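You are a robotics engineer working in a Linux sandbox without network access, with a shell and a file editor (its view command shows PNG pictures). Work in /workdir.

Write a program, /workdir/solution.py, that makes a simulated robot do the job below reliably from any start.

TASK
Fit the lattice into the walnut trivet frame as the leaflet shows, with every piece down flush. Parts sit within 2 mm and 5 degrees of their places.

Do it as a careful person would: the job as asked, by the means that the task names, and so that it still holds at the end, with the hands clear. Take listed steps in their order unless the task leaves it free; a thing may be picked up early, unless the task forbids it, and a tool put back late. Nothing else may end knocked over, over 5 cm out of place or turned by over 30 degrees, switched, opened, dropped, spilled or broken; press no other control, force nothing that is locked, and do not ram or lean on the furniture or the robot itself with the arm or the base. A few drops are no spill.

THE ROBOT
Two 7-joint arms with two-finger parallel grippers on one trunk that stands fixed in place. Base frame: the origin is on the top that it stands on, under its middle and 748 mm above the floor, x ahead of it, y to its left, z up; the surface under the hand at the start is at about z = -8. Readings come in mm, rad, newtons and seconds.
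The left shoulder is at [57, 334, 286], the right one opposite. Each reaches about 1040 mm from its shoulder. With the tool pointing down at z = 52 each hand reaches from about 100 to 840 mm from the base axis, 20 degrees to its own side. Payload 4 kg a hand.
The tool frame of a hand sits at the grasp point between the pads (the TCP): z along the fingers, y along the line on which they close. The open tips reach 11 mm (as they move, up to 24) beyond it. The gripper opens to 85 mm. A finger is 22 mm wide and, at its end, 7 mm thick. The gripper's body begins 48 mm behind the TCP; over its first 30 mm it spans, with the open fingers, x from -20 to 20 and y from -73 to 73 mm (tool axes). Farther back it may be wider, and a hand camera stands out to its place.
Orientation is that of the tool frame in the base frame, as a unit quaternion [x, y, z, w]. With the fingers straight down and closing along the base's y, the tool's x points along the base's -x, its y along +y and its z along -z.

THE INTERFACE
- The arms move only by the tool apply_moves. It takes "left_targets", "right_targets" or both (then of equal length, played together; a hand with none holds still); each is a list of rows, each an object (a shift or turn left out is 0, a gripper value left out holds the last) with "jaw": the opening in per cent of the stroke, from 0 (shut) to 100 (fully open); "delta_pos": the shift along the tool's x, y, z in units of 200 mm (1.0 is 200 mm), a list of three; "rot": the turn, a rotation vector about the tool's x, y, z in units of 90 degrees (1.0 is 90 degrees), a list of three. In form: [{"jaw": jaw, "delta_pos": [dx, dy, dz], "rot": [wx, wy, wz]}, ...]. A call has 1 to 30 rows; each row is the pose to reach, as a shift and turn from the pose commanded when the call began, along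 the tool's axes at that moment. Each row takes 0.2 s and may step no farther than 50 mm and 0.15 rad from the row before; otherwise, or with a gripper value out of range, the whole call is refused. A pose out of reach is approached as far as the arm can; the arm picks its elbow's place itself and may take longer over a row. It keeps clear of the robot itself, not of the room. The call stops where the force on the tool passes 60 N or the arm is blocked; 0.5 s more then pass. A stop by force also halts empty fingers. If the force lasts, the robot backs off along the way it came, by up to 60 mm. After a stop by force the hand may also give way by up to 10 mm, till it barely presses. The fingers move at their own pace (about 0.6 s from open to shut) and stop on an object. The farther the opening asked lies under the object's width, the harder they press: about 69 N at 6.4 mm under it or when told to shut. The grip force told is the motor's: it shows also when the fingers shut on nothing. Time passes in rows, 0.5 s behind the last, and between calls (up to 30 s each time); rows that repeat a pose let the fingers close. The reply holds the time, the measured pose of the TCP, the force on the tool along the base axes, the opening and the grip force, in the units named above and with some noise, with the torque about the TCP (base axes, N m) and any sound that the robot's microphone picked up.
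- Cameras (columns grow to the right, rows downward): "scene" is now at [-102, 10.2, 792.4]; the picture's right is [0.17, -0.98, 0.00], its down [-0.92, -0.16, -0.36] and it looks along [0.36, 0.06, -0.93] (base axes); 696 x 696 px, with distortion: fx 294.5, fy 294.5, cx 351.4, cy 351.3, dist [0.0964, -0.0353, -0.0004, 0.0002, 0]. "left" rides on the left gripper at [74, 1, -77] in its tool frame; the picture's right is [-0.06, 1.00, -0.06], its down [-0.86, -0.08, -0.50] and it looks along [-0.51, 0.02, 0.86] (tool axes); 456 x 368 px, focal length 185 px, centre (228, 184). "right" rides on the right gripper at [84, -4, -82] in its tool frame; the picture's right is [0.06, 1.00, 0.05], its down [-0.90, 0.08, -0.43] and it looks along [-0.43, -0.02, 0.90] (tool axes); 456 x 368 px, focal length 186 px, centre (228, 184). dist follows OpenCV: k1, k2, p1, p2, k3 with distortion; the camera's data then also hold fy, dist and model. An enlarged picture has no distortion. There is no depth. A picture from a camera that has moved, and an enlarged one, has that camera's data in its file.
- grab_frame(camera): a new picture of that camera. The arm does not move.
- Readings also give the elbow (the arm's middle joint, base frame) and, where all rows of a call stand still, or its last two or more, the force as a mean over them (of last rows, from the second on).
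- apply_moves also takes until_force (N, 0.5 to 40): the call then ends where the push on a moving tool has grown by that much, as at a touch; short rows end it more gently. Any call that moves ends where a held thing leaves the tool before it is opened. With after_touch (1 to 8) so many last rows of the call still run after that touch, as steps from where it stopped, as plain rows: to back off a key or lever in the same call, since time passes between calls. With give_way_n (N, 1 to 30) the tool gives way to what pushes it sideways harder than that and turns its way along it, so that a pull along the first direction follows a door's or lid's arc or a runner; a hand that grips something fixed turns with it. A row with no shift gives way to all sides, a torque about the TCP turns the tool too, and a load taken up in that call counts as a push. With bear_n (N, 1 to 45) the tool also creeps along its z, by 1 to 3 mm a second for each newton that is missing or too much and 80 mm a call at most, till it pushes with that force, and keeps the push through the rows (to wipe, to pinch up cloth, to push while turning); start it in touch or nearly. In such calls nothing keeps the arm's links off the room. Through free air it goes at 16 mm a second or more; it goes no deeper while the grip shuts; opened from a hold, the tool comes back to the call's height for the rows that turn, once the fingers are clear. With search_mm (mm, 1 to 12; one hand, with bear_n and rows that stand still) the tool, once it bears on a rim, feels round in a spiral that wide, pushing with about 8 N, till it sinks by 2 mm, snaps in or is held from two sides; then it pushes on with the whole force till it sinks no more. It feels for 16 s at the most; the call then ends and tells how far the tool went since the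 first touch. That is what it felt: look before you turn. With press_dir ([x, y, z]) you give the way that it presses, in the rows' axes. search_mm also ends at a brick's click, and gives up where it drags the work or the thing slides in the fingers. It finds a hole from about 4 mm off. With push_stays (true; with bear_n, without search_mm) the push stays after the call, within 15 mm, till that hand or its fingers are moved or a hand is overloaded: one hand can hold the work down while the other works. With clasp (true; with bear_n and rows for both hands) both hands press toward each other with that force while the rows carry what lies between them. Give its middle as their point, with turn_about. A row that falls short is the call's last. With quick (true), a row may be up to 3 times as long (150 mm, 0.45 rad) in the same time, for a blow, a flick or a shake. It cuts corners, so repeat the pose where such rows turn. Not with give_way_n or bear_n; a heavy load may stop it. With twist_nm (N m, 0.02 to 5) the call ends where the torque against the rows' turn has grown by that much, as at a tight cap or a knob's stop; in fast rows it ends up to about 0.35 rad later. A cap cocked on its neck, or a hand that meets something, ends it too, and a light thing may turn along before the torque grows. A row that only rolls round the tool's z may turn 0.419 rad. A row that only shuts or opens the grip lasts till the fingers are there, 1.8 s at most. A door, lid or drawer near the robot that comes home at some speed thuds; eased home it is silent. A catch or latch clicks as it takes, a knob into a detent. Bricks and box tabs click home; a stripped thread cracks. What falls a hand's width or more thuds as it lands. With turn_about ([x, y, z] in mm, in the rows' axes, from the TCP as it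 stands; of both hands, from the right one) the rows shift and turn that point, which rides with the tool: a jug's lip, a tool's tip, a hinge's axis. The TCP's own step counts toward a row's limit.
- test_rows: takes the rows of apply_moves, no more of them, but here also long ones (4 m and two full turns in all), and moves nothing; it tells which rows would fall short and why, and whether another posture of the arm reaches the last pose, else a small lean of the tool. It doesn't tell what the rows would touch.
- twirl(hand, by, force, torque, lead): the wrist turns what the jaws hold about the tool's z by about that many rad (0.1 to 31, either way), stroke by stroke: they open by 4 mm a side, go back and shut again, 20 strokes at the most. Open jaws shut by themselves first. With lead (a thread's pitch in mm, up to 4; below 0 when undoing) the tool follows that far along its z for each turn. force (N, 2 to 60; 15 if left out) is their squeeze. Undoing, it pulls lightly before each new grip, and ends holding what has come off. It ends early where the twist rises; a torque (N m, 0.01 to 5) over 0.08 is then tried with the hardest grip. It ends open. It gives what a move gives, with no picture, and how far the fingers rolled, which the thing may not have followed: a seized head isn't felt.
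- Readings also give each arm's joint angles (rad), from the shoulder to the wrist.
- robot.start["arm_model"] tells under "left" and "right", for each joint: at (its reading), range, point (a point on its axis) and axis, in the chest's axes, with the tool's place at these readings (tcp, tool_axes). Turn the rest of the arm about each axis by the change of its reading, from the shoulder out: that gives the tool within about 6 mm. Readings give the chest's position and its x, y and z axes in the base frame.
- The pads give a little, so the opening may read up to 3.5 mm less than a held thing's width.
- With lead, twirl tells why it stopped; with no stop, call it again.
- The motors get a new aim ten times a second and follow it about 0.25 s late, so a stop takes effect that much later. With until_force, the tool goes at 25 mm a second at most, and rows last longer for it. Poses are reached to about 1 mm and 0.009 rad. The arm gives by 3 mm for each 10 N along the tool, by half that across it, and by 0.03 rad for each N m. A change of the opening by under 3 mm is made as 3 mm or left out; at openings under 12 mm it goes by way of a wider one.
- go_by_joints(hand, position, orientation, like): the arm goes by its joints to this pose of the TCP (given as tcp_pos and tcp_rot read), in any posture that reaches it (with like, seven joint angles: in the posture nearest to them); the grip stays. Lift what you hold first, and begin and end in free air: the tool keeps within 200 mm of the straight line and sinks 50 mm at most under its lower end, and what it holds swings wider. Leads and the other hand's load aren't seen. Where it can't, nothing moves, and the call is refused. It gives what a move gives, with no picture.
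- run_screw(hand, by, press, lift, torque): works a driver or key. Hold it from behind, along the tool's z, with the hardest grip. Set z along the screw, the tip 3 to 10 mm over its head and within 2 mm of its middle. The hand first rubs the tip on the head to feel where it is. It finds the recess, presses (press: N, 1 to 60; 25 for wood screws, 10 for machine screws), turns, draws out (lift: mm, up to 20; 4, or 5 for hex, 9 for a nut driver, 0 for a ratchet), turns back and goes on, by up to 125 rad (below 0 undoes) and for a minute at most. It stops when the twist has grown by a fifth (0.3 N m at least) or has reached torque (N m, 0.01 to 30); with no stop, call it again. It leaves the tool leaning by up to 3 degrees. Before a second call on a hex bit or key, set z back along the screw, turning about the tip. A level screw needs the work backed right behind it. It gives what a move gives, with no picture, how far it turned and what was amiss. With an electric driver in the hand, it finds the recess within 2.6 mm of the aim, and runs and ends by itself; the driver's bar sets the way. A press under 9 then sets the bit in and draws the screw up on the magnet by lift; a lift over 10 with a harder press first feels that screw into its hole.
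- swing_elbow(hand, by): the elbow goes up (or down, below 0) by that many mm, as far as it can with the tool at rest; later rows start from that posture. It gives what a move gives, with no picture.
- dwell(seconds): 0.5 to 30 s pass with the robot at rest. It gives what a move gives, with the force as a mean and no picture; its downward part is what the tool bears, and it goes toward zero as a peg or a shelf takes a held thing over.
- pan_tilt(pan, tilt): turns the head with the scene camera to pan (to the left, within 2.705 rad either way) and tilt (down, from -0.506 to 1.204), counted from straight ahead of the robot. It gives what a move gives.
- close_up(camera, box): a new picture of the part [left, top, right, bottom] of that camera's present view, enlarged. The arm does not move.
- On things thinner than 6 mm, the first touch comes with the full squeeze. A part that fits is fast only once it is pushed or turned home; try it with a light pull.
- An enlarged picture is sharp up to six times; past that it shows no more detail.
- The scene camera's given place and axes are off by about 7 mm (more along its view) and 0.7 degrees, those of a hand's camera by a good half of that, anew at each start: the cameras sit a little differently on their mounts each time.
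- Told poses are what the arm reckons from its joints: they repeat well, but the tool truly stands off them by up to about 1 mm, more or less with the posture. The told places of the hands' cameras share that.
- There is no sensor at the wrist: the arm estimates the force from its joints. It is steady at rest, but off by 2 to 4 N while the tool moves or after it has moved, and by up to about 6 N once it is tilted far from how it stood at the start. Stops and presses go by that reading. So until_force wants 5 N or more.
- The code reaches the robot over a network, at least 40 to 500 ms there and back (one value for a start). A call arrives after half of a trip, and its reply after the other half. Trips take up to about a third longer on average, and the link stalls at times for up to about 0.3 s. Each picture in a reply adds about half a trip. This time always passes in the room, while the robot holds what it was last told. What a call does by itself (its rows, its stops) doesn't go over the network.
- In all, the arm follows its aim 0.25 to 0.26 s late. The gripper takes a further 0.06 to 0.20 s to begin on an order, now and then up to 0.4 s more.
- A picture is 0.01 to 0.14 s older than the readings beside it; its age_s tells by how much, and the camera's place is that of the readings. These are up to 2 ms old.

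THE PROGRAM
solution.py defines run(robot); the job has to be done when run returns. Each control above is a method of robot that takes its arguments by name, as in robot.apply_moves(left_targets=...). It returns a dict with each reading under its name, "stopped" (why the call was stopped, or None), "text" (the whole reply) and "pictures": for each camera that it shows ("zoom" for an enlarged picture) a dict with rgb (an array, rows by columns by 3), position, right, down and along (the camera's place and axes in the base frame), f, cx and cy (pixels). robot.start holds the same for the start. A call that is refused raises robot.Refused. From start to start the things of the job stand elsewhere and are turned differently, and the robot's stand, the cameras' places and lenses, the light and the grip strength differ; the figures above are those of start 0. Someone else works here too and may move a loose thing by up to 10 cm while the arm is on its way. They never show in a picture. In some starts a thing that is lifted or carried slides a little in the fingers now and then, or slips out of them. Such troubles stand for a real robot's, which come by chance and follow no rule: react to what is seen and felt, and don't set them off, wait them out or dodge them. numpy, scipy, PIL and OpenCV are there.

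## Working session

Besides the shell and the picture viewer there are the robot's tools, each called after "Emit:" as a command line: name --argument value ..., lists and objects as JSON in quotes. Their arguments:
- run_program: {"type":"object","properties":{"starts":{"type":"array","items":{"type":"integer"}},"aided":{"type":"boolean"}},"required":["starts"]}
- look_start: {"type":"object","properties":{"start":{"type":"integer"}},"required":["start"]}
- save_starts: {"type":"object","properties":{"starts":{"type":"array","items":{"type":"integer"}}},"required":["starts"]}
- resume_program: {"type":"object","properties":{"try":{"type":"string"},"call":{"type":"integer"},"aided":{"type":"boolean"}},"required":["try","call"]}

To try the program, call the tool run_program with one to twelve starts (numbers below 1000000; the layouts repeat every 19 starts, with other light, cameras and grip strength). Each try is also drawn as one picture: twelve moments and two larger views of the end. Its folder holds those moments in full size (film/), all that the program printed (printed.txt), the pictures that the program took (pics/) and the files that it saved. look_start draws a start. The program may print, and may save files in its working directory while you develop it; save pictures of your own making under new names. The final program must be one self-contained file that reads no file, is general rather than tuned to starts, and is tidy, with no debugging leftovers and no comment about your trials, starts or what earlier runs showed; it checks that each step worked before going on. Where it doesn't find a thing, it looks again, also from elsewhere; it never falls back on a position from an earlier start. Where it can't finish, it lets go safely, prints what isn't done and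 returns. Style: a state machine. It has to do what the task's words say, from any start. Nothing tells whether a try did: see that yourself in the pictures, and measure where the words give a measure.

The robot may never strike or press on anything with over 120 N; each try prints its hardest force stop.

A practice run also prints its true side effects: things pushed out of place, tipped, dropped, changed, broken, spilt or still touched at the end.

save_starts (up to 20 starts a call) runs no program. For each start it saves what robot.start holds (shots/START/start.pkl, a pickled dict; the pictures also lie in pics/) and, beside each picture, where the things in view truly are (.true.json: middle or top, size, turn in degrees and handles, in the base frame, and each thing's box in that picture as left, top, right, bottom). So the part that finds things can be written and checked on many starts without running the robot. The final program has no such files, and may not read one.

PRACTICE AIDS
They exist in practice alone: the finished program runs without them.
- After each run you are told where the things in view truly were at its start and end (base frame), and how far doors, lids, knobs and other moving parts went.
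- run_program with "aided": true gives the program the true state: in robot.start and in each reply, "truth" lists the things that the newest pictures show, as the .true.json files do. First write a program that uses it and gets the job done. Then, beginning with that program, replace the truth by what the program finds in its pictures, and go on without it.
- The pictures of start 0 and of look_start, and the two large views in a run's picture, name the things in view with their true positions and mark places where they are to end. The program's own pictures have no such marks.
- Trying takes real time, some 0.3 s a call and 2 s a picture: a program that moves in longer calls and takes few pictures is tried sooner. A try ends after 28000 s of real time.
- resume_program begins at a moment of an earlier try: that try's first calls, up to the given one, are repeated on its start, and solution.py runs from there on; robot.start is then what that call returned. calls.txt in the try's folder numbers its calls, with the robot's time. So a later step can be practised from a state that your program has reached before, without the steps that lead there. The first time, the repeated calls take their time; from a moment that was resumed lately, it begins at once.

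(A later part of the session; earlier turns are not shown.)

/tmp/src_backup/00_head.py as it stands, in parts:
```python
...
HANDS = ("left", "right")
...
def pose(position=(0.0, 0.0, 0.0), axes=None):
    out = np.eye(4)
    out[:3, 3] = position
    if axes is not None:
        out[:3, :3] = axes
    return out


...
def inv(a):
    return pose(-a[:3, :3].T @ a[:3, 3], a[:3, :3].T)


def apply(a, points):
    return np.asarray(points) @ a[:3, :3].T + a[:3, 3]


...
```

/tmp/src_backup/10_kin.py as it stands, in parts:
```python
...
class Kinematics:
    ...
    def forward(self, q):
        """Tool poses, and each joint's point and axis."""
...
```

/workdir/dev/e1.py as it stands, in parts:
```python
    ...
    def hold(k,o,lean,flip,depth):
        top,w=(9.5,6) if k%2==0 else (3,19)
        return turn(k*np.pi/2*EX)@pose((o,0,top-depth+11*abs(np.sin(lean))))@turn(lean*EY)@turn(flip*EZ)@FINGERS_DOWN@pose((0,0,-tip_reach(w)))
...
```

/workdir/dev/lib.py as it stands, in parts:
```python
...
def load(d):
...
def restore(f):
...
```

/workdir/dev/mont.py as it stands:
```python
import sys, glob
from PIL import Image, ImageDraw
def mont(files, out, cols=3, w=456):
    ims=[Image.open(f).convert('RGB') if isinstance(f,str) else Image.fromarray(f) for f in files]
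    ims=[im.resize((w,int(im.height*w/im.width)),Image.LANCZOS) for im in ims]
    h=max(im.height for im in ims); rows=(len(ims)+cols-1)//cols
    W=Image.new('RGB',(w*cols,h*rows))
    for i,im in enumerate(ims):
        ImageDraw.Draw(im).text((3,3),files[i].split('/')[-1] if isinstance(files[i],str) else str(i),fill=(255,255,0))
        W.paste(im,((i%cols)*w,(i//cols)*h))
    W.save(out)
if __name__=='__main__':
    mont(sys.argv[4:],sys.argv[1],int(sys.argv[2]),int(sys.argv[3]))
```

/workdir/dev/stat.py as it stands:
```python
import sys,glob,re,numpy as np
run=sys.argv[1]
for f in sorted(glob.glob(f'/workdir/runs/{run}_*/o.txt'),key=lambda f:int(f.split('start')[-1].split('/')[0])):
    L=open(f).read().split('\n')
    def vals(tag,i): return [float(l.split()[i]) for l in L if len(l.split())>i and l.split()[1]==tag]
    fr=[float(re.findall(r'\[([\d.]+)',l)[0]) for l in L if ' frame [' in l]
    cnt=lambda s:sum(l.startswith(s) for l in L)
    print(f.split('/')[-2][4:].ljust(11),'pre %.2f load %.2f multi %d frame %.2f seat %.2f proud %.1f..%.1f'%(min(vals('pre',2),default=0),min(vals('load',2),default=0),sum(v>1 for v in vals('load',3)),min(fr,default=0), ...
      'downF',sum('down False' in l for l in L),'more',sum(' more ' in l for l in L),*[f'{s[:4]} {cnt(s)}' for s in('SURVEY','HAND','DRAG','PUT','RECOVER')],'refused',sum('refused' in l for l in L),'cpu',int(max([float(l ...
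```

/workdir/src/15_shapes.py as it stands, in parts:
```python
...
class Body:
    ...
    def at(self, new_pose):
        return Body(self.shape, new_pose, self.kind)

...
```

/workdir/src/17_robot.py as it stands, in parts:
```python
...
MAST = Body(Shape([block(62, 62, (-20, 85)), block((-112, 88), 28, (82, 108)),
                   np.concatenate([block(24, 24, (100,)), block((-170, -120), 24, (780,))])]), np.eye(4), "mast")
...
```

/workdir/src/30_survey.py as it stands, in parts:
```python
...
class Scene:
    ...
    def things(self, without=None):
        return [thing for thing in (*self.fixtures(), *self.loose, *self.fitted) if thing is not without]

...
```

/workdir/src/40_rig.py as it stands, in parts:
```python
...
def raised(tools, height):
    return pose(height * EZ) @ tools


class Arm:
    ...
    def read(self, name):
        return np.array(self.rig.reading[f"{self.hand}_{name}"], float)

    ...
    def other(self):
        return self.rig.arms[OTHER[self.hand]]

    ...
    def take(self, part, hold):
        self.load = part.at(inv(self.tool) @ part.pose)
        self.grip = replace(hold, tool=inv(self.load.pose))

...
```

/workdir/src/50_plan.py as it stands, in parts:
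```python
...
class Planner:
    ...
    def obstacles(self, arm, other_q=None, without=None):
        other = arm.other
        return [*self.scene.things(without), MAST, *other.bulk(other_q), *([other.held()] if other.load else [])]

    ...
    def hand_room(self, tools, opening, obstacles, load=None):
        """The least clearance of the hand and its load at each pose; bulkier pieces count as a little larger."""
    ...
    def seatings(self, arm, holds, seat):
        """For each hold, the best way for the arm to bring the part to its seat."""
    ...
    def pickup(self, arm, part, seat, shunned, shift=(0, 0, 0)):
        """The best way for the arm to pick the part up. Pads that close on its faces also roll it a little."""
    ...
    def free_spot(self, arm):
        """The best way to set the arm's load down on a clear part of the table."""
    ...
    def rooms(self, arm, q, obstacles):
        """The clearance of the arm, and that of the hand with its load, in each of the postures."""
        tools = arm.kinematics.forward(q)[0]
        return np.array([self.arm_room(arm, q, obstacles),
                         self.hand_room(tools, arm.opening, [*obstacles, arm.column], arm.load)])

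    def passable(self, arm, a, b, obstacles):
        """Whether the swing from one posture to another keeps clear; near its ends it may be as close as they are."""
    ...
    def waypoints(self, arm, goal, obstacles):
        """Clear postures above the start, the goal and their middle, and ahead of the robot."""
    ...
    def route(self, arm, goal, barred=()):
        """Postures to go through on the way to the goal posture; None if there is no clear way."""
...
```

Emit:
run_program --starts '[76000,76001,76002,76003,76004,76005,76006,76007,76008]'

```text
start 76000: the program ran to its end; ended at 805 s after 629 calls; force stops 0; side effects: none; picture: runs/019_start76000/film.png
truly, at the start (base frame, mm): long lattice strip middle [498.0, 163.0, 1.0], turned 94.0 degrees; long lattice strip middle [448.0, 364.0, 1.0], turned 110.0 degrees; long lattice strip middle [276.0, 293.0, 10.0], turned 99.0 degrees; long lattice strip middle [326.0, 301.0, 10.0], turned 99.0 degrees; cherry corner brace middle [212.0, -36.0, 1.0], turned 137.0 degrees; cherry corner brace middle [421.0, -142.0, 1.0], turned -3.0 degrees; cherry corner brace middle [231.0, -223.0, 1.0], turned -54.0 degrees; cherry corner brace middle [536.0, -317.0, 1.0], turned -175.0 degrees; red notched brace middle [237.0, -139.0, 10.0], turned -178.0 degrees; red notched brace middle [452.0, -323.0, 10.0], turned 102.0 degrees; brace holder middle [387.0, -284.0, 0.0], turned -78.0 degrees; walnut trivet frame middle [369.0, -5.0, 16.0], turned -83.0 degrees; trivet leaflet middle [642.0, 6.0, 119.0], turned -81.0 degrees; strip holder middle [252.0, 289.0, 0.0], turned -81.0 degrees
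truly, at the end (base frame, mm): long lattice strip middle [338.0, -9.0, 18.0], turned 97.0 degrees; long lattice strip middle [401.0, -2.0, 18.0], turned 97.0 degrees; long lattice strip middle [373.0, -36.0, 18.0], turned 7.0 degrees; long lattice strip middle [366.0, 26.0, 18.0], turned 7.0 degrees; cherry corner brace middle [424.0, 64.0, 18.0], turned 142.0 degrees; cherry corner brace middle [315.0, -74.0, 18.0], turned -38.0 degrees; cherry corner brace middle [438.0, -60.0, 18.0], turned 52.0 degrees; cherry corner brace middle [300.0, 49.0, 18.0], turned -129.0 degrees; red notched brace middle [370.0, -6.0, 18.0], turned -38.0 degrees; red notched brace middle [370.0, -6.0, 18.0], turned 51.0 degrees
The far lower strip is in.
The near lower strip is in.
The left upper strip is in.
The right upper strip is in.
The lower red brace is in.
The upper red brace is in.
The far left corner brace is in.
The far right corner brace is in.
The near left corner brace is in.
The near right corner brace is in.
Done: every piece is in and down flush.

start 76001: the program ran to its end; ended at 607 s after 680 calls; force stops 0; side effects: none; picture: runs/019_start76001/film.png
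truly, at the start (base frame, mm): long lattice strip middle [179.0, 27.0, 6.0], turned -72.0 degrees; long lattice strip middle [505.0, 283.0, 6.0], turned 79.0 degrees; long lattice strip middle [339.0, 316.0, 15.0], turned 110.0 degrees; long lattice strip middle [390.0, 335.0, 15.0], turned 110.0 degrees; cherry corner brace middle [192.0, -357.0, 6.0], turned -144.0 degrees; cherry corner brace middle [451.0, -219.0, 11.0], turned -138.0 degrees; cherry corner brace middle [120.0, -126.0, 6.0], turned 116.0 degrees; cherry corner brace middle [500.0, -355.0, 6.0], turned -170.0 degrees; red notched brace middle [192.0, -127.0, 6.0], turned -89.0 degrees; red notched brace middle [395.0, -356.0, 15.0], turned 88.0 degrees; trivet leaflet middle [664.0, 21.0, 136.0], turned -87.0 degrees; walnut trivet frame middle [358.0, -15.0, 21.0], turned -88.0 degrees; brace holder middle [338.0, -298.0, 4.0], turned -92.0 degrees; strip holder middle [314.0, 307.0, 4.0], turned -70.0 degrees
truly, at the end (base frame, mm): long lattice strip middle [325.0, -16.0, 24.0], turned -88.0 degrees; long lattice strip middle [391.0, -14.0, 24.0], turned 91.0 degrees; long lattice strip middle [359.0, -48.0, 24.0], turned 1.0 degrees; long lattice strip middle [357.0, 18.0, 24.0], turned 2.0 degrees; cherry corner brace middle [290.0, 49.0, 24.0], turned -134.0 degrees; cherry corner brace middle [427.0, -80.0, 24.0], turned -134.0 degrees; cherry corner brace middle [423.0, 53.0, 24.0], turned 137.0 degrees; cherry corner brace middle [294.0, -83.0, 24.0], turned -43.0 degrees; red notched brace middle [358.0, -15.0, 24.0], turned -43.0 degrees; red notched brace middle [358.0, -15.0, 24.0], turned 47.0 degrees
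The far lower strip is in.
The near lower strip is in.
The left upper strip is in.
The right upper strip is in.
The lower red brace is in.
The upper red brace is in.
The far left corner brace is in.
The far right corner brace is in.
The near left corner brace is in.
The near right corner brace is in.
Done: every piece is in and down flush.

start 76002: the program ran to its end; ended at 766 s after 665 calls; force stops 0; side effects: none; picture: runs/019_start76002/film.png
truly, at the start (base frame, mm): long lattice strip middle [202.0, 387.0, 5.0], turned 33.0 degrees; long lattice strip middle [57.0, 155.0, 0.0], turned -108.0 degrees; long lattice strip middle [354.0, 324.0, 8.0], turned 81.0 degrees; long lattice strip middle [401.0, 317.0, 8.0], turned 81.0 degrees; cherry corner brace middle [126.0, 211.0, 0.0], turned -101.0 degrees; cherry corner brace middle [101.0, -196.0, 0.0], turned -119.0 degrees; cherry corner brace middle [339.0, -129.0, 5.0], turned 28.0 degrees; cherry corner brace middle [116.0, -21.0, 0.0], turned -13.0 degrees; red notched brace middle [342.0, -62.0, 0.0], turned 170.0 degrees; red notched brace middle [299.0, -242.0, 8.0], turned 91.0 degrees; trivet leaflet middle [534.0, -25.0, 114.0], turned -103.0 degrees; walnut trivet frame middle [277.0, 92.0, 13.0], turned -93.0 degrees; strip holder middle [331.0, 328.0, -2.0], turned -99.0 degrees; brace holder middle [247.0, -194.0, -2.0], turned -89.0 degrees
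truly, at the end (base frame, mm): 
The far lower strip is in.
The near lower strip is in.
The left upper strip is in.
The right upper strip is in.
The lower red brace is in.
The upper red brace is in.
The far left corner brace is in.
The far right corner brace is in.
The near left corner brace is in.
INSERT: the right arm has no clear way
The near right corner brace is in.
Done: every piece is in and down flush.

start 76003: the program ran to its end; ended at 659 s after 675 calls; force stops 0; side effects: none; picture: runs/019_start76003/film.png
truly, at the start (base frame, mm): long lattice strip middle [471.0, 367.0, 2.0], turned 106.0 degrees; long lattice strip middle [187.0, 156.0, -4.0], turned 83.0 degrees; long lattice strip middle [344.0, 340.0, 12.0], turned 93.0 degrees; long lattice strip middle [395.0, 343.0, 12.0], turned 93.0 degrees; cherry corner brace middle [239.0, -62.0, 15.0], turned -165.0 degrees; cherry corner brace middle [492.0, -114.0, 2.0], turned -138.0 degrees; cherry corner brace middle [115.0, -170.0, 2.0], turned 86.0 degrees; cherry corner brace middle [236.0, -160.0, 2.0], turned 159.0 degrees; red notched brace middle [353.0, -128.0, 12.0], turned -165.0 degrees; red notched brace middle [436.0, -226.0, 12.0], turned 101.0 degrees; brace holder middle [371.0, -185.0, 1.0], turned -79.0 degrees; walnut trivet frame middle [354.0, 65.0, 17.0], turned -87.0 degrees; trivet leaflet middle [644.0, 87.0, 128.0], turned -89.0 degrees; strip holder middle [318.0, 339.0, 1.0], turned -87.0 degrees
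truly, at the end (base frame, mm): 
The far lower strip is in.
The near lower strip is in.
The left upper strip is in.
The right upper strip is in.
The lower red brace is in.
The upper red brace is in.
The far left corner brace is in.
The far right corner brace is in.
The near left corner brace is in.
The near right corner brace is in.
Done: every piece is in and down flush.

start 76004: the program ran to its end; ended at 685 s after 602 calls; force stops 0; side effects: none; picture: runs/019_start76004/film.png
truly, at the start (base frame, mm): long lattice strip middle [215.0, 147.0, 3.0], turned -95.0 degrees; long lattice strip middle [333.0, 167.0, 12.0], turned 91.0 degrees; long lattice strip middle [382.0, 168.0, 12.0], turned 91.0 degrees; long lattice strip middle [430.0, 169.0, 12.0], turned 91.0 degrees; cherry corner brace middle [174.0, -362.0, 3.0], turned -100.0 degrees; cherry corner brace middle [499.0, -161.0, 15.0], turned 83.0 degrees; cherry corner brace middle [396.0, -249.0, 3.0], turned 153.0 degrees; cherry corner brace middle [270.0, -419.0, 3.0], turned 107.0 degrees; red notched brace middle [203.0, -168.0, 3.0], turned 39.0 degrees; red notched brace middle [463.0, -457.0, 12.0], turned 98.0 degrees; trivet leaflet middle [653.0, 16.0, 131.0], turned -77.0 degrees; brace holder middle [404.0, -414.0, 2.0], turned -82.0 degrees; walnut trivet frame middle [374.0, -83.0, 17.0], turned -86.0 degrees; strip holder middle [358.0, 167.0, 2.0], turned -89.0 degrees
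truly, at the end (base frame, mm): 
The far lower strip is in.
The near lower strip is in.
The left upper strip is in.
The right upper strip is in.
The lower red brace is in.
The upper red brace is in.
The far left corner brace is in.
The far right corner brace is in.
The near left corner brace is in.
The near right corner brace is in.
Done: every piece is in and down flush.

start 76005: the program ran to its end; ended at 792 s after 762 calls; force stops 0; side effects: none; picture: runs/019_start76005/film.png
truly, at the start (base frame, mm): long lattice strip middle [119.0, 148.0, 4.0], turned -20.0 degrees; long lattice strip middle [543.0, 173.0, 4.0], turned 103.0 degrees; long lattice strip middle [270.0, 274.0, 14.0], turned 99.0 degrees; long lattice strip middle [321.0, 282.0, 14.0], turned 99.0 degrees; cherry corner brace middle [248.0, -355.0, 13.0], turned -162.0 degrees; cherry corner brace middle [226.0, -57.0, 4.0], turned -70.0 degrees; cherry corner brace middle [325.0, -430.0, -2.0], turned -159.0 degrees; cherry corner brace middle [179.0, -127.0, -2.0], turned 96.0 degrees; red notched brace middle [513.0, -341.0, 4.0], turned -38.0 degrees; red notched brace middle [392.0, -350.0, 14.0], turned 90.0 degrees; trivet leaflet middle [677.0, -152.0, 125.0], turned -92.0 degrees; walnut trivet frame middle [375.0, -24.0, 19.0], turned -90.0 degrees; brace holder middle [335.0, -296.0, 3.0], turned -90.0 degrees
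truly, at the end (base frame, mm): 
The far lower strip is in.
The near lower strip is in.
The left upper strip is in.
The right upper strip is in.
The lower red brace is in.
The upper red brace is in.
The far left corner brace is in.
The far right corner brace is in.
The near left corner brace is in.
HAND_OVER: the part isn't seen in the fingers
INSPECT: the part isn't seen in the fingers
INSPECT: the part isn't seen in the fingers
PUT_DOWN: the right arm has no clear way
PUT_DOWN: the right arm has no clear way
The near right corner brace is in.
Done: every piece is in and down flush.

start 76006: the program ran to its end; ended at 1116 s after 849 calls; force stops 0; side effects: none; picture: runs/019_start76006/film.png
truly, at the start (base frame, mm): long lattice strip middle [245.0, 377.0, 14.0], turned 169.0 degrees; long lattice strip middle [335.0, 549.0, 15.0], turned -167.0 degrees; long lattice strip middle [481.0, 410.0, 19.0], turned 62.0 degrees; long lattice strip middle [529.0, 385.0, 19.0], turned 62.0 degrees; cherry corner brace middle [222.0, 43.0, 2.0], turned 96.0 degrees; cherry corner brace middle [364.0, -297.0, 2.0], turned -173.0 degrees; cherry corner brace middle [528.0, -136.0, 2.0], turned 147.0 degrees; cherry corner brace middle [192.0, -109.0, 9.0], turned 46.0 degrees; red notched brace middle [546.0, 128.0, 2.0], turned -112.0 degrees; red notched brace middle [425.0, -181.0, 19.0], turned 86.0 degrees; strip holder middle [458.0, 423.0, 8.0], turned -118.0 degrees; brace holder middle [369.0, -122.0, 8.0], turned -94.0 degrees; walnut trivet frame middle [382.0, 131.0, 25.0], turned -94.0 degrees; trivet leaflet middle [696.0, 148.0, 132.0], turned -93.0 degrees
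truly, at the end (base frame, mm): long lattice strip middle [349.0, 134.0, 27.0], turned 86.0 degrees; long lattice strip middle [416.0, 129.0, 27.0], turned 86.0 degrees; long lattice strip middle [385.0, 164.0, 27.0], turned -4.0 degrees; long lattice strip middle [380.0, 99.0, 27.0], turned -4.0 degrees; cherry corner brace middle [312.0, 70.0, 27.0], turned -48.0 degrees; cherry corner brace middle [321.0, 202.0, 27.0], turned -139.0 degrees; cherry corner brace middle [444.0, 61.0, 27.0], turned -138.0 degrees; cherry corner brace middle [453.0, 193.0, 27.0], turned -49.0 degrees; red notched brace middle [383.0, 132.0, 27.0], turned -49.0 degrees; red notched brace middle [383.0, 132.0, 27.0], turned 42.0 degrees; strip holder middle [457.0, 423.0, 8.0], turned -118.0 degrees
The far lower strip is in.
The near lower strip is in.
The left upper strip is in.
The right upper strip is in.
The lower red brace is in.
The upper red brace is in.
The far left corner brace is in.
The far right corner brace is in.
The near left corner brace is in.
The near right corner brace is in.
Done: every piece is in and down flush.

start 76007: the program ran to its end; ended at 1116 s after 1035 calls; force stops 1, the hardest at 60 N; side effects: none; picture: runs/019_start76007/film.png
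truly, at the start (base frame, mm): long lattice strip middle [-1.0, 515.0, 3.0], turned -65.0 degrees; long lattice strip middle [401.0, 628.0, -4.0], turned 90.0 degrees; long lattice strip middle [300.0, 558.0, 12.0], turned 95.0 degrees; long lattice strip middle [352.0, 563.0, 12.0], turned 95.0 degrees; cherry corner brace middle [146.0, 43.0, 3.0], turned 128.0 degrees; cherry corner brace middle [501.0, -160.0, 3.0], turned -105.0 degrees; cherry corner brace middle [186.0, -45.0, 3.0], turned 67.0 degrees; cherry corner brace middle [63.0, -128.0, 3.0], turned 47.0 degrees; red notched brace middle [427.0, -105.0, 3.0], turned 97.0 degrees; red notched brace middle [357.0, -65.0, 12.0], turned 98.0 degrees; brace holder middle [292.0, -19.0, 1.0], turned -82.0 degrees; strip holder middle [273.0, 556.0, 1.0], turned -85.0 degrees; walnut trivet frame middle [286.0, 243.0, 18.0], turned -85.0 degrees; trivet leaflet middle [563.0, 304.0, 120.0], turned -90.0 degrees
truly, at the end (base frame, mm): long lattice strip middle [319.0, 247.0, 21.0], turned 95.0 degrees; long lattice strip middle [254.0, 241.0, 21.0], turned 95.0 degrees; long lattice strip middle [283.0, 277.0, 21.0], turned 5.0 degrees; long lattice strip middle [289.0, 211.0, 21.0], turned -175.0 degrees; cherry corner brace middle [357.0, 184.0, 21.0], turned -130.0 degrees; cherry corner brace middle [346.0, 315.0, 21.0], turned -40.0 degrees; cherry corner brace middle [227.0, 173.0, 21.0], turned -40.0 degrees; cherry corner brace middle [216.0, 304.0, 21.0], turned -130.0 degrees; red notched brace middle [286.0, 244.0, 21.0], turned 140.0 degrees; red notched brace middle [286.0, 244.0, 21.0], turned 50.0 degrees; trivet leaflet middle [563.0, 304.0, 120.0], turned -90.0 degrees; strip holder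 middle [273.0, 556.0, 1.0], turned -84.0 degrees
The far lower strip is in.
The near lower strip is in.
The left upper strip is in.
The right upper strip is in.
The lower red brace is in.
The upper red brace is in.
The far left corner brace is in.
INSERT: the part slipped out of the fingers
PICK: the part slipped out of the fingers
The far right corner brace is in.
The near left corner brace is in.
PICK: the fingers didn't close on the part
The near right corner brace is in.
Done: every piece is in and down flush.

start 76008: the program ran to its end; ended at 766 s after 728 calls; force stops 0; side effects: none; picture: runs/019_start76008/film.png
truly, at the start (base frame, mm): long lattice strip middle [199.0, 254.0, 2.0], turned 130.0 degrees; long lattice strip middle [228.0, 164.0, 2.0], turned 176.0 degrees; long lattice strip middle [342.0, -198.0, 10.0], turned 85.0 degrees; long lattice strip middle [388.0, -202.0, 10.0], turned 85.0 degrees; cherry corner brace middle [428.0, -199.0, -4.0], turned 91.0 degrees; cherry corner brace middle [293.0, -367.0, 2.0], turned 140.0 degrees; cherry corner brace middle [501.0, -94.0, -4.0], turned 105.0 degrees; cherry corner brace middle [154.0, -230.0, 2.0], turned -93.0 degrees; red notched brace middle [496.0, -198.0, 2.0], turned 161.0 degrees; red notched brace middle [343.0, 350.0, 10.0], turned -93.0 degrees; trivet leaflet middle [676.0, -27.0, 126.0], turned -95.0 degrees; walnut trivet frame middle [369.0, 18.0, 15.0], turned -95.0 degrees; brace holder middle [392.0, 299.0, 0.0], turned 87.0 degrees; strip holder middle [318.0, -197.0, 0.0], turned -95.0 degrees
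truly, at the end (base frame, mm): long lattice strip middle [339.0, 20.0, 18.0], turned 85.0 degrees; long lattice strip middle [397.0, 15.0, 18.0], turned 85.0 degrees; long lattice strip middle [366.0, -12.0, 18.0], turned 175.0 degrees; long lattice strip middle [371.0, 46.0, 18.0], turned 175.0 degrees; cherry corner brace middle [306.0, -36.0, 18.0], turned 130.0 degrees; cherry corner brace middle [431.0, 71.0, 18.0], turned 130.0 degrees; cherry corner brace middle [316.0, 80.0, 18.0], turned 41.0 degrees; cherry corner brace middle [421.0, -45.0, 18.0], turned -139.0 degrees; red notched brace middle [369.0, 18.0, 18.0], turned 131.0 degrees; red notched brace middle [369.0, 18.0, 18.0], turned 40.0 degrees
The far lower strip is in.
The near lower strip is in.
The left upper strip is in.
The right upper strip is in.
The lower red brace is in.
The upper red brace is in.
The far left corner brace is in.
The far right corner brace is in.
The near left corner brace is in.
The near right corner brace is in.
Done: every piece is in and down flush.
```

```bash
cd /workdir && python3 dev/stat.py 019; echo; awk '/-> near right corner/{f=1} f{print}' runs/019_start76002/o.txt | cut -c1-300 | head -50; echo ------; awk '/-> near right corner/{f=1} f{print}' runs/019_start76005/o.txt | cut -c1-300 | head -80; echo -----; grep -n -B8 -A12 -i "60 N\|force on the tool\|stopped" runs/019_start76007/o.txt | cut -c1-360 | head -80
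```

```text
start76000  pre 0.83 load 0.76 multi 0 frame 0.68 seat 0.82 proud -0.2..0.4 downF 0 more 0 SURV 2 HAND 0 DRAG 0 PUT 0 RECO 0 refused 0 cpu 7
start76001  pre 0.86 load 0.77 multi 0 frame 0.70 seat 0.73 proud -0.4..0.5 downF 0 more 0 SURV 2 HAND 0 DRAG 0 PUT 0 RECO 0 refused 0 cpu 8
start76002  pre 0.61 load 0.69 multi 1 frame 0.72 seat 0.79 proud -0.7..0.4 downF 2 more 0 SURV 2 HAND 0 DRAG 0 PUT 0 RECO 1 refused 0 cpu 21
start76003  pre 0.82 load 0.79 multi 0 frame 0.72 seat 0.74 proud -0.3..0.0 downF 0 more 0 SURV 2 HAND 1 DRAG 0 PUT 0 RECO 0 refused 0 cpu 10
start76004  pre 0.86 load 0.75 multi 1 frame 0.68 seat 0.83 proud -0.6..0.3 downF 0 more 0 SURV 2 HAND 0 DRAG 0 PUT 0 RECO 0 refused 0 cpu 9
start76005  pre 0.81 load 0.40 multi 5 frame 0.66 seat 0.75 proud -0.5..0.2 downF 0 more 0 SURV 3 HAND 3 DRAG 0 PUT 3 RECO 5 refused 0 cpu 19
start76006  pre 0.77 load 0.75 multi 0 frame 0.65 seat 0.79 proud -0.6..0.3 downF 3 more 0 SURV 3 HAND 4 DRAG 1 PUT 0 RECO 0 refused 1 cpu 16
start76007  pre 0.75 load 0.73 multi 0 frame 0.55 seat 0.63 proud -0.6..0.2 downF 0 more 0 SURV 6 HAND 3 DRAG 1 PUT 0 RECO 3 refused 2 cpu 20
start76008  pre 0.79 load 0.73 multi 0 frame 0.70 seat 0.75 proud -0.4..0.3 downF 0 more 0 SURV 3 HAND 2 DRAG 1 PUT 0 RECO 0 refused 0 cpu 8

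  -> near right corner brace right [116. -21.  -0.] cost 1.0 off -7 lean -15 w 6 open 20
PICK t=660
  101 pre 0.82 <-0.1 -0.2 0.1|0.0 -0.0 -0.1> F [ 0.  0. -1.] w 20.0
  102 at <0.1 0.1 -0.0|-0.1 0.1 0.2> F [-1.  1. -1.] w 20.0
INSPECT t=674
  103 load 0.78 1 <0.3 -0.3 -0.4|0.1 -0.3 -0.1> F [-2.  2. -1.] w 5.5
INSERT t=674
  !! Setback('the right arm has no clear way') 
RECOVER t=674
INSPECT t=677
  104 load 0.78 1 <0.3 0.2 0.3|0.0 0.1 -0.0> F [-2.  2. -1.] w 5.5
INSERT t=677
  105 frame [0.72 0.77 0.72] <0.6 0.3 0.3|0.0 0.1 -0.0> F [-0.  0.  0.] w 5.5
  106 load 0.77 1 <-0.8 0.1 0.6|0.1 0.1 0.1> F [-0.  0.  0.] w 5.5
  107 down True <-1.5 -0.0 -5.8|0.0 0.0 0.0> <-1.6 -0.2 -5.9|-0.0 -0.1 -0.0> F [ 0.  0. -0.] w 5.5
PRESS t=692
  108 press <0.0 -1.2 -0.4|0.1 -0.1 -0.1> F [-2.  0. -0.] w 12.9
  109 press <0.6 -0.9 -0.7|-0.0 -0.1 -0.1> F [-1.  0.  1.] w 12.9
  110 frame [0.83 0.79] <0.4 0.3 0.2|-0.1 -0.2 0.0> F [-1.  1.  0.] w 12.9
  111 seated 0.82 0.30 <0.4 0.2 0.2|0.0 -0.1 -0.2> F [-1.  1.  0.] w 12.9
CHOOSE t=709
SURVEY t=709
  112 survey [0.8  0.76 0.79] 0 F [-1.  0. -0.] w 85.1
  parts 
  cpu 21
CHOOSE t=719
FINISH t=719
------
  -> near right corner brace right [ 324. -430.   -3.] cost 6.0 off -29 lean 0 w 20 open 34
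PICK t=575
  103 pre 0.85 <0.3 0.8 -0.3|0.4 -0.0 0.2> F [-0.  1. -0.] w 34.0
  104 at <0.5 0.1 1.2|0.3 -0.2 0.2> F [1. 0. 6.] w 34.0
INSPECT t=592
  105 load 0.53 110 <-0.4 -3.3 -1.3|-0.4 0.3 0.5> F [-1.  0.  1.] w 19.6
HAND_OVER t=592
  106 meet <499.6 -185.1 88.4|-3.1 -66.5 -165.2> <6.2 -0.0 25.8|178.5 -0.0 -23.5> <-28.4 24.5 -3.5|91.0 -0.5 -0.1> F [-1.  0.  1.] w 19.6
  107 load 0.48 110 <-5.2 2.7 -0.9|-0.4 -0.4 -0.4> F [-2. -0.  1.] w 19.6
  !! Setback("the part isn't seen in the fingers") 
RECOVER t=616
INSPECT t=616
  108 load 0.41 110 <-4.3 0.9 -1.7|-0.3 -0.8 0.4> F [-2. -0.  1.] w 19.6
  !! Setback("the part isn't seen in the fingers") 
RECOVER t=616
INSPECT t=616
  109 load 0.40 110 <-5.1 27.3 -0.1|-0.6 -0.3 56.9> F [-2. -0.  1.] w 19.6
  !! Setback("the part isn't seen in the fingers") 
RECOVER t=616
PUT_DOWN t=616
  !! Setback('the right arm has no clear way') 
RECOVER t=616
PUT_DOWN t=616
  !! Setback('the right arm has no clear way') 
RECOVER t=616
PUT_DOWN t=616
SURVEY t=635
  110 survey [0.74 0.78 0.82] 1 F [0. 0. 0.] w 84.8
  parts c[ 499 -185   -3]
  cpu 14
CHOOSE t=658
  -> near right corner brace right [ 499. -185.   -3.] cost 4.6 off 29 lean -0 w 20 open 34
PICK t=658
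  112 pre 0.83 <0.1 0.4 -0.9|0.3 0.2 0.2> F [-0.  0.  2.] w 34.0
  113 at <-0.1 0.5 1.4|0.1 -0.0 0.2> F [0. 0. 4.] w 34.0
INSPECT t=697
  114 load 0.83 1 <1.1 1.5 -2.6|-0.2 -0.9 -0.8> F [1. 2. 0.] w 20.1
HAND_OVER t=697
  115 meet <481.7 253.0 95.4|-11.8 68.6 158.7> <-13.2 0.0 25.8|0.0 165.0 0.0> <28.9 20.1 0.2|-1.9 127.8 -126.7> F [1. 2. 0.] w 20.1
  116 load 0.85 1 <0.4 -1.2 0.1|0.6 0.3 0.1> F [0. 1. 2.] w 19.6
  117 both [0.1 1.4 1.8] F [-0. -2. -1.] w 6.0
INSPECT t=728
  118 load 0.80 1 <0.4 0.1 0.1|0.3 0.1 0.2> F [-0. -2. -1.] w 6.0
INSERT t=728
  119 frame [0.72 0.72 0.71] <-1.0 -0.0 -0.2|-0.0 0.0 0.0> F [-0.  1. -1.] w 6.0
  120 load 0.79 1 <-0.8 -0.3 0.5|0.4 0.5 0.1> F [-0.  1. -1.] w 6.0
  121 down True <-0.1 -0.0 -0.5|0.0 0.0 0.0> <0.0 -0.2 -0.8|-0.1 0.3 0.0> F [-2.  1. -1.] w 6.0
PRESS t=743
  122 press <0.1 -0.9 -0.2|-0.0 -0.2 -0.1> F [-2. -1.  0.] w 12.8
  123 press <1.3 -0.8 0.1|0.5 -0.0 -0.1> F [-4.  3. 11.] w 13.3
  124 frame [0.73 0.72] <-0.9 -0.2 -0.3|0.1 0.0 0.1> F [-1.  0. -2.] w 12.8
  125 seated 0.78 -0.30 <0.0 0.9 0.1|-0.1 0.0 0.1> F [-1.  0. -2.] w 12.8
CHOOSE t=757
SURVEY t=757
  126 survey [0.76 0.79 0.83] 0 F [-2. -1. -1.] w 84.8
  parts 
  cpu 19
CHOOSE t=765
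FINISH t=765
-----
135-CHOOSE t=569
136-  -> far right corner brace right [186. -45.   3.] cost 0.5 off 0 lean 0 w 6 open 20
137-PICK t=569
138-  083 pre 0.75 <-0.3 0.5 -0.1|-0.1 -0.2 0.1> F [-1.  1. -0.] w 20.2
139-  084 at <-0.1 0.3 -0.1|0.1 -0.1 0.1> F [2. 2. 2.] w 20.2
140-INSPECT t=589
141-  085 load 0.75 1 <0.4 -0.0 0.5|-0.6 -0.0 -0.4> F [-0. -0. -1.] w 6.5
142-INSERT t=589
143:     go_by_joints ['stopped (right hand): the held thing left the tool; the commanded pose is now the measured one']
144-  !! Setback('the part slipped out of the fingers') 
145-RECOVER t=593
146-SURVEY t=594
147-  086 survey [0.7  0.78 0.76] 3 F [2. 2. 1.] w 85.0
148-  parts c[  63 -128    3] c[146  42   3] c[300  84   5]
149-  cpu 20
150-CHOOSE t=601
151-  -> far right corner brace left [  63. -128.    3.] cost 0.5 off -7 lean -0 w 6 open 20
152-PICK t=601
153-  088 pre 0.84 <-0.1 0.1 -0.6|-0.4 0.3 0.1> F [1. 0. 1.] w 20.2
154-  089 at <-0.1 -0.3 -0.3|-0.1 -0.2 -0.1> F [0. 0. 2.] w 20.2
155-  !! Setback('the part slipped out of the fingers') 
--
196-  113 press <-0.4 1.4 -0.4|-0.2 -0.1 -0.2> F [-2. -2. 12.] w 13.0
197-  114 frame [0.74 0.71] <-0.9 -0.1 -0.1|-0.0 -0.1 -0.0> F [-0.  0. -1.] w 13.0
198-  115 seated 0.63 -0.60 <-0.8 0.2 0.0|0.0 -0.1 0.2> F [-0.  0. -1.] w 13.0
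199-CHOOSE t=855
200-  -> near right corner brace right [300.  84.   5.] cost 10.4 off -14 lean -30 w 20 open 27
201-PICK t=855
202-  116 pre 0.77 <0.3 0.4 -0.8|-0.5 0.1 -0.0> F [1. 4. 3.] w 26.6
203-  117 at <-0.4 0.1 -1.2|-0.2 -0.2 -0.1> F [ 0. -0.  5.] w 26.6
204:     apply_moves ['stops so far: 1, the hardest at 60 N', 'stopped in row 1 (right hand): the force on the tool passed its limit at 60 N (the readings are from after the stop); the commanded pose is now the measured one']
205:     apply_moves ['stops so far: 1, the hardest at 60 N']
206-  !! Setback("the fingers didn't close on the part") 
207-RECOVER t=872
208:     apply_moves ['stops so far: 1, the hardest at 60 N']
209-SURVEY t=874
210:     go_by_joints ['stops so far: 1, the hardest at 60 N']
211:     apply_moves ['stops so far: 1, the hardest at 60 N']
212-  118 survey [0.71 0.78 0.77] 1 F [2. 1. 0.] w 85.3
213-  parts c[302  82   6]
214-  cpu 19
215-CHOOSE t=881
216-DRAG t=881
217:     apply_moves ['stops so far: 1, the hardest at 60 N']
218:     go_by_joints ['stops so far: 1, the hardest at 60 N']
219:     apply_moves ['stops so far: 1, the hardest at 60 N']
220:     apply_moves ['stops so far: 1, the hardest at 60 N']
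221-  120 drag [-148.52  -21.      0.  ] <-0.0 -0.4 -0.3|0.1 0.2 0.1> F [-1.  0.  4.] w 13.0
222:     apply_moves ['stops so far: 1, the hardest at 60 N']
223:     apply_moves ['stops so far: 1, the hardest at 60 N']
224-  121 dragged <150.2 -0.3 5.3|0.0 -0.1 0.1> F [ 3. -0.  1.] w 13.0
225:     apply_moves ['stops so far: 1, the hardest at 60 N']
226-SURVEY t=944
227:     go_by_joints ['stops so far: 1, the hardest at 60 N']
228:     go_by_joints ['stops so far: 1, the hardest at 60 N']
229:     apply_moves ['stops so far: 1, the hardest at 60 N']
230-  122 survey [0.71 0.78 0.77] 1 F [2. 0. 1.] w 85.3
231-  parts c[180  65   3]
232-  cpu 18
233-CHOOSE t=953
234-  -> near right corner brace right [180.  65.   3.] cost 6.5 off -30 lean 15 w 20 open 34
235-PICK t=953
236:     apply_moves ['stops so far: 1, the hardest at 60 N']
237:     go_by_joints ['stops so far: 1, the hardest at 60 N']
238:     go_by_joints ['stops so far: 1, the hardest at 60 N']
239-  124 pre 0.82 <0.0 0.2 -0.6|-0.2 0.1 0.2> F [ 1.  1. -1.] w 34.6
240:     apply_moves ['stops so far: 1, the hardest at 60 N']
241:     apply_moves ['stops so far: 1, the hardest at 60 N']
242:     apply_moves ['stops so far: 1, the hardest at 60 N']
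243-  125 at <0.4 -0.3 3.0|0.1 -0.2 -0.0> F [1. 0. 3.] w 34.6
244:     apply_moves ['stops so far: 1, the hardest at 60 N']
245:     apply_moves ['stops so far: 1, the hardest at 60 N']
246-INSPECT t=1006
247-  126 load 0.83 1 <0.3 -0.6 -0.1|-0.2 -0.5 0.0> F [ 2.  0. -2.] w 20.2
248-HAND_OVER t=1006
249-  127 meet <426.4 -51.1 85.6|139.0 -11.4 26.4> <12.0 -0.0 -26.2|-0.0 -30.0 0.0> <-24.6 21.1 0.0|89.7 -11.4 -12.4> F [ 2.  0. -2.] w 20.2
250-    refused go_by_joints it found no way there; nothing moved
251:     go_by_joints ['stops so far: 1, the hardest at 60 N']
252:     go_by_joints ['stops so far: 1, the hardest at 60 N']
253:     apply_moves ['stops so far: 1, the hardest at 60 N']
```

```bash
cd /workdir && python3 dev/mont.py /tmp/m.jpg 1 1800 runs/019_start76005/n103_pre.jpg runs/019_start76005/n105_load.jpg runs/019_start76005/n107_load.jpg; cat dev/lib.py
```

```text
import glob, pickle, time, sys, os, json
for _f in sorted(glob.glob('/workdir/src/*.py')):
    exec(compile(open(_f).read(), _f, 'exec'))
np.set_printoptions(precision=2, suppress=True, linewidth=170)
sys.path.insert(0,'/workdir/dev')
from mont import mont
def load(d):
    D=pickle.load(open(d+'/data.pkl','rb')); V={}
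    for v in D['views']:
        V[v['tag']]=View(v['camera'],v['told'],v['told'].copy(),v['f'],v['centre'],np.ascontiguousarray(cv2.imread(f"{d}/v_{v['tag']}.png")[...,::-1]))
        V[v['tag']].r=v['r']
    T=[]
    for t in D['truth']:
        if not any(u['name']==t['name'] and np.linalg.norm(np.subtract(u['centre'],t['centre']))<8 for u in T): T.append(t)
    return V,T,D['start']
def overlay(view,bodies,others=(),box=None,k=1):
    im=view.rgb.copy(); lo=np.zeros(2)
    if box is not None:
        px=view.project(box)[0]; lo=np.clip(px.min(0),0,np.array(im.shape[1::-1])-20).astype(int); hi=np.maximum(px.max(0).astype(int),lo+20); im=im[lo[1]:hi[1],lo[0]:hi[0]]
    im=cv2.resize(im,None,fx=k,fy=k,interpolation=cv2.INTER_CUBIC)
    for b in bodies:
        o=Outline(view,b,[x for x in others if x is not b])
        if len(o.points)==0: continue
        o.place(b.pose)
        for p,a in zip(o.pixels,o.along):
            p=(p-lo+.5)*k-.5
            cv2.line(im,tuple(np.int32((p-1.5*a)*16).tolist()),tuple(np.int32((p+1.5*a)*16).tolist()),(0,255,255),1,cv2.LINE_AA,4)
    return im
def yaw_of(T): return np.degrees(np.arctan2(T[1,0],T[0,0]))
DIRS=sorted(glob.glob('/workdir/runs/008_*'),key=lambda d:int(d.split('start')[-1]))
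def loadcal(d):
    V,T,S=load(d); c=pickle.load(open('/workdir/dev/cal.pkl','rb'))[d]
    for k in V: V[k].pose=c['views'][k]
    return V,T,S,Kit(c['s']),c['pose']
KIND={'long lattice strip':'strip','cherry corner brace':'cherry','red notched brace':'red'}
def add_blockers(V,S):
    K={h:Kinematics(S,h) for h in HANDS}
    for v in V.values():
        v.blockers=[MAST]+[b for h in HANDS for b in arm_bulk(K[h],v.r[h+'_joint angles'],v.r[h+'_gripper_width'])]
def perr(p,kind,P):
    best=None
    for sym in [np.eye(4),turn(np.pi*EZ)]+([turn(np.pi*EX),turn(np.pi*EY)] if kind=='cherry' else []):
        g=gap(p.pose@sym,P)
        if best is None or g[1]<best[1]: best=g
    return best
class FakeRobot:
    Refused=Exception
    def __init__(s,start): s.start=start
def restore(f):
    D=pickle.load(open(f,'rb')); start=pickle.load(open(os.path.dirname(f)+'/start.pkl','rb'))
    job=Job(FakeRobot(start)); job.rig.reading=D['reading']; kit=Kit(D['scale']); sc=job.scene=Scene.__new__(Scene); sc.plan=Plan(2.5); sc.set_frame(kit,D['frame'])
    sc.table_span=D['span']; sc.leaflet=Body(leaflet_shape(D['leaflet'][0]),D['leaflet'][1],'leaflet')
    sc.holders=[Body(kit.holders[i],p,'holder') for i,p in D['holders']]
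    sc.loose=[Body(kit.parts[k],p,k) for k,p in D['loose']]
    for s,p in zip(sc.seats,D['fitted']): s.part=None if p is None else Body(kit.parts[s.kind],p,s.kind)
    job.planner=Planner(job.rig,sc); job.seats=leaflet_steps(kit)
    for h,a in job.rig.arms.items():
        a.aim=a.tool
        if D['loads'][h]:
            k,p,w,o=D['loads'][h]; a.load=Body(kit.parts[k],p,k); a.grip=Hold(inv(p),o,w); job.arm=a
    job.note=lambda *a:None
    if 'views' in D:
        D['V']=[View(v['camera'],v['told'],v['origin'],v['f'],v['centre'],cv2.imdecode(v['jpg'],1),job.rig.bulk()) for v in D['views']]
        D['VF']=[replace(v,pose=u['pose']) for v,u in zip(D['V'],D['views'])]
    return job,D
```

View /tmp/m.jpg

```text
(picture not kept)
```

```bash
cd /workdir && cat > /tmp/t.py <<'E'
exec(open('/workdir/dev/lib.py').read())
rows=[]
for f in sorted(glob.glob('runs/019_*/n*_load.pkl')):
    D=pickle.load(open(f,'rb'))
    for h in HANDS:
        if D['loads'][h]:
            k,p,w,o=D['loads'][h]
            r=D['reading']; tool=pose(r[h+'_tcp_pos'],Rotation.from_quat(r[h+'_tcp_rot']).as_matrix())
            e=inv(tool)@D['end']
            def off(p):
                i=np.abs(p[1,:3]).argmax()
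                return apply(inv(p),(0,0,18))[i]*np.sign(p[1,i]), np.degrees(np.arccos(min(1,abs(p[1,i]))))
            rows.append((f[14:],h,k,round(w),*np.round(off(p),1),*np.round(off(e),1)))
a=np.array([r[4:] for r in rows]); print(len(a),a.mean(0),a.std(0))
for r in rows:
    if abs(r[4])>1.3 or abs(r[6])>1.3 or r[7]>2: print(*r)
E
python3 /tmp/t.py; grep -n "" runs/019_start76005/calls.txt | sed -n 1,5p | cut -c1-200
```

```text
210 [-0.09  0.29 -0.04  0.43] [0.68 0.22 0.51 0.29]
76005/n091_load.pkl left cherry 20 -2.4 0.7 -0.3 0.8
76005/n105_load.pkl right cherry 20 -5.0 0.6 -3.9 1.0
76005/n107_load.pkl right cherry 20 -3.9 1.0 -2.7 1.4
76005/n108_load.pkl right cherry 20 -3.9 1.0 -1.8 1.4
76005/n109_load.pkl right cherry 20 -3.9 1.0 -3.7 1.4
76005/n114_load.pkl right cherry 20 2.1 0.2 -0.0 1.0
1:1 1.0 s apply_moves
2:2 7.1 s go_by_joints
3:3 8.1 s apply_moves
4:4 18.2 s go_by_joints
5:5 19.4 s pan_tilt
```

```bash
cd /workdir && cat > /tmp/t.py <<'E'
exec(open('/workdir/dev/lib.py').read())
job,D=restore('runs/019_start76007/n116_pre.pkl')
sc=job.scene; sc.unconfirmed=[]
p=sc.loose[0]; print(p.pose, D['end'], sc.table_z)
for a in job.arms:
    w=job.planner.pickup(a,p,job.seat,[])
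    if w:
        t=w.target@w.hold.tool
        print(a.hand,w.cost,w.hold.cost,w.hold.to_ground,w.opening,t)
        for o in (27,24,20):
            print(o,[ (b.kind,round(job.planner.hand_room(t[None],o,[b])[0],1)) for b in sc.things(p)][:4])
E
python3 /tmp/t.py; python3 dev/mont.py /tmp/m.jpg 1 1400 runs/019_start76007/n116_pre.jpg
```

```text
[[  1.     0.01   0.1  299.57]
 [  0.1   -0.02  -0.99  83.91]
 [ -0.     1.    -0.02   5.34]
 [  0.     0.     0.     1.  ]] [[  1.     0.01   0.1  299.8 ]
 [  0.1   -0.02  -1.    84.77]
 [ -0.     1.    -0.02   5.74]
 [  0.     0.     0.     1.  ]] -7.307345646122439
left 10.694221503740684 2.595552047430015 False 27 [[ -0.86  -0.1    0.49 273.9 ]
 [ -0.07   0.99   0.07  80.78]
 [ -0.5    0.02  -0.87  30.94]
 [  0.     0.     0.     1.  ]]
27 [('jig', np.float64(1.1)), ('holder', np.float64(17.9)), ('holder', np.float64(0.5)), ('foot', np.float64(17.9))]
24 [('jig', np.float64(2.6)), ('holder', np.float64(17.8)), ('holder', np.float64(0.4)), ('foot', np.float64(17.8))]
20 [('jig', np.float64(4.6)), ('holder', np.float64(17.7)), ('holder', np.float64(0.3)), ('foot', np.float64(17.7))]
right 10.323603714178562 2.595552047430015 False 27 [[ -0.86  -0.1    0.49 273.9 ]
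 [ -0.07   0.99   0.07  80.78]
 [ -0.5    0.02  -0.87  30.94]
 [  0.     0.     0.     1.  ]]
27 [('jig', np.float64(1.1)), ('holder', np.float64(17.9)), ('holder', np.float64(0.5)), ('foot', np.float64(17.9))]
24 [('jig', np.float64(2.6)), ('holder', np.float64(17.8)), ('holder', np.float64(0.4)), ('foot', np.float64(17.8))]
20 [('jig', np.float64(4.6)), ('holder', np.float64(17.7)), ('holder', np.float64(0.3)), ('foot', np.float64(17.7))]
```

View /tmp/m.jpg

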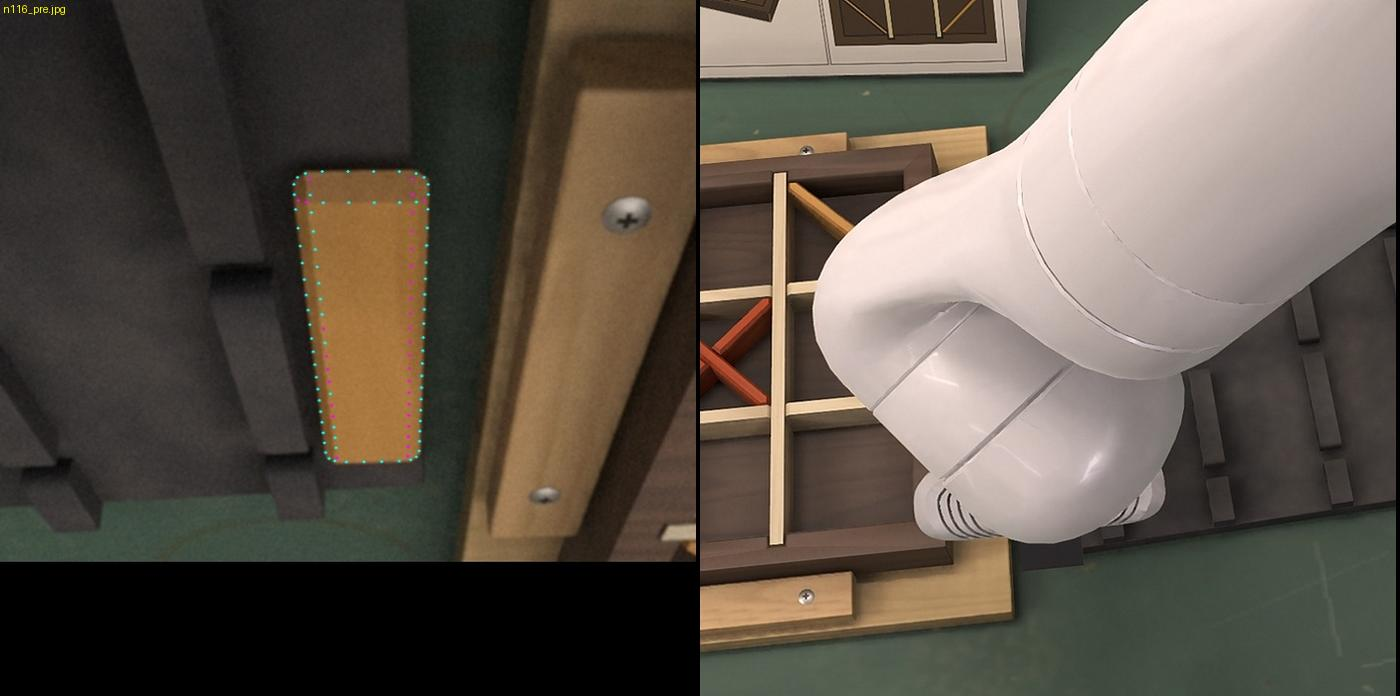

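```bash
cd /workdir && cat > /tmp/t.py <<'E'
exec(open('/workdir/dev/lib.py').read())
def why(job,a,goal):
    P=job.planner; ob=P.obstacles(a)
    nodes=[a.q,goal,*P.waypoints(a,goal,ob)]
    print('rooms',P.rooms(a,np.array(nodes),ob))
    print(np.array([a.kinematics.forward(n)[0][0][:3,3] for n in nodes]).round().tolist())
    print(np.array([[int(P.passable(a,x,y,ob)) for y in nodes] for x in nodes[:2]]))
    print(a.q,goal)
job,D=restore('runs/019_start76005/n109_load.pkl'); a=job.arm
w=job.planner.free_spot(a); print(w.cost,w.target[:3,3]); why(job,a,w.q)
print('other',job.planner.route(a.other,a.other.rest))
job,D=restore('runs/019_start76002/n103_load.pkl'); a=job.arm
a.take(a.load.at(D['end']),a.grip)
w=job.planner.seatings(a,[a.grip],job.seat)[0]; why(job,a,w.q)
E
python3 /tmp/t.py
```

```text
0.7022492231406467 [160.11  65.17  -2.88]
rooms [[30.   30.   30.   30.   30.   30.   30.   30.   30.   30.  ]
 [10.11 20.   14.43 14.6  20.   20.   20.   20.   20.   20.  ]]
[[529.0, -205.0, 101.0], [175.0, 41.0, 84.0], [529.0, -205.0, 131.0], [529.0, -205.0, 181.0], [529.0, -205.0, 301.0], [175.0, 41.0, 114.0], [175.0, 41.0, 164.0], [175.0, 41.0, 284.0], [380.0, -300.0, 330.0], [380.0, -300.0, 330.0]]
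[[1 0 1 1 1 0 0 0 1 1]
 [0 1 0 0 0 1 1 1 0 0]]
[-0.21  0.81 -0.02  1.71 -0.88  1.07 -2.33] [ 1.26  0.53  0.    2.   -0.01  0.64  0.98]
other [array([-0.08,  0.5 , -0.02,  1.41, -0.98,  1.22, -0.92]), array([-0.72,  0.41,  0.  ,  1.07, -0.33,  1.93,  0.65])]
rooms [[30.   30.   30.   30.   30.   30.   30.   30.   30.   30.   30.   30.   30.   30.  ]
 [11.13 20.   20.   20.   20.   20.   20.   20.   20.   20.   20.   20.   20.   20.  ]]
[[129.0, -24.0, 87.0], [225.0, 27.0, 103.0], [129.0, -24.0, 167.0], [129.0, -24.0, 287.0], [175.0, 4.0, 124.0], [175.0, 4.0, 174.0], [175.0, 4.0, 294.0], [225.0, 27.0, 133.0], [225.0, 27.0, 183.0], [225.0, 27.0, 303.0], [380.0, -300.0, 330.0], [380.0, -300.0, 330.0], [300.0, -60.0, 200.0], [300.0, -60.0, 200.0]]
[[1 0 0 0 0 0 0 0 0 0 0 0 0 0]
 [0 1 1 1 1 1 1 1 1 1 1 1 1 1]]
[ 1.2   0.44  0.13  2.23 -0.53  0.62 -0.85] [ 1.    0.47  0.08  2.07 -0.51  0.61 -1.35]
```

```bash
cd /workdir && cat > /tmp/t.py <<'E'
exec(open('/workdir/dev/lib.py').read())
job,D=restore('runs/019_start76002/n103_load.pkl'); a=job.arm
a.take(a.load.at(D['end']),a.grip)
w=job.planner.seatings(a,[a.grip],job.seat)[0]
P=job.planner; ob=P.obstacles(a)
print(P.rooms(a,np.linspace(a.q,w.q,15),ob)[1])
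print(P.hand_room(np.array([raised(a.tool,h) for h in range(-60,100,10)]),a.opening,[MAST],a.load)); print(a.tool)
E
python3 /tmp/t.py
```

```text
[11.13 10.44  9.69 12.31 19.61 20.   20.   20.   20.   20.   20.   20.   20.   20.   20.  ]
[ 3.41 10.77 17.71 17.71 17.71 17.71 11.26  1.26 -8.21 -7.62 -8.29 -5.11  4.87 14.84 20.   20.  ]
[[  0.94  -0.22  -0.25 129.2 ]
 [ -0.22  -0.97   0.05 -24.1 ]
 [ -0.25   0.    -0.97  87.2 ]
 [  0.     0.     0.     1.  ]]
```

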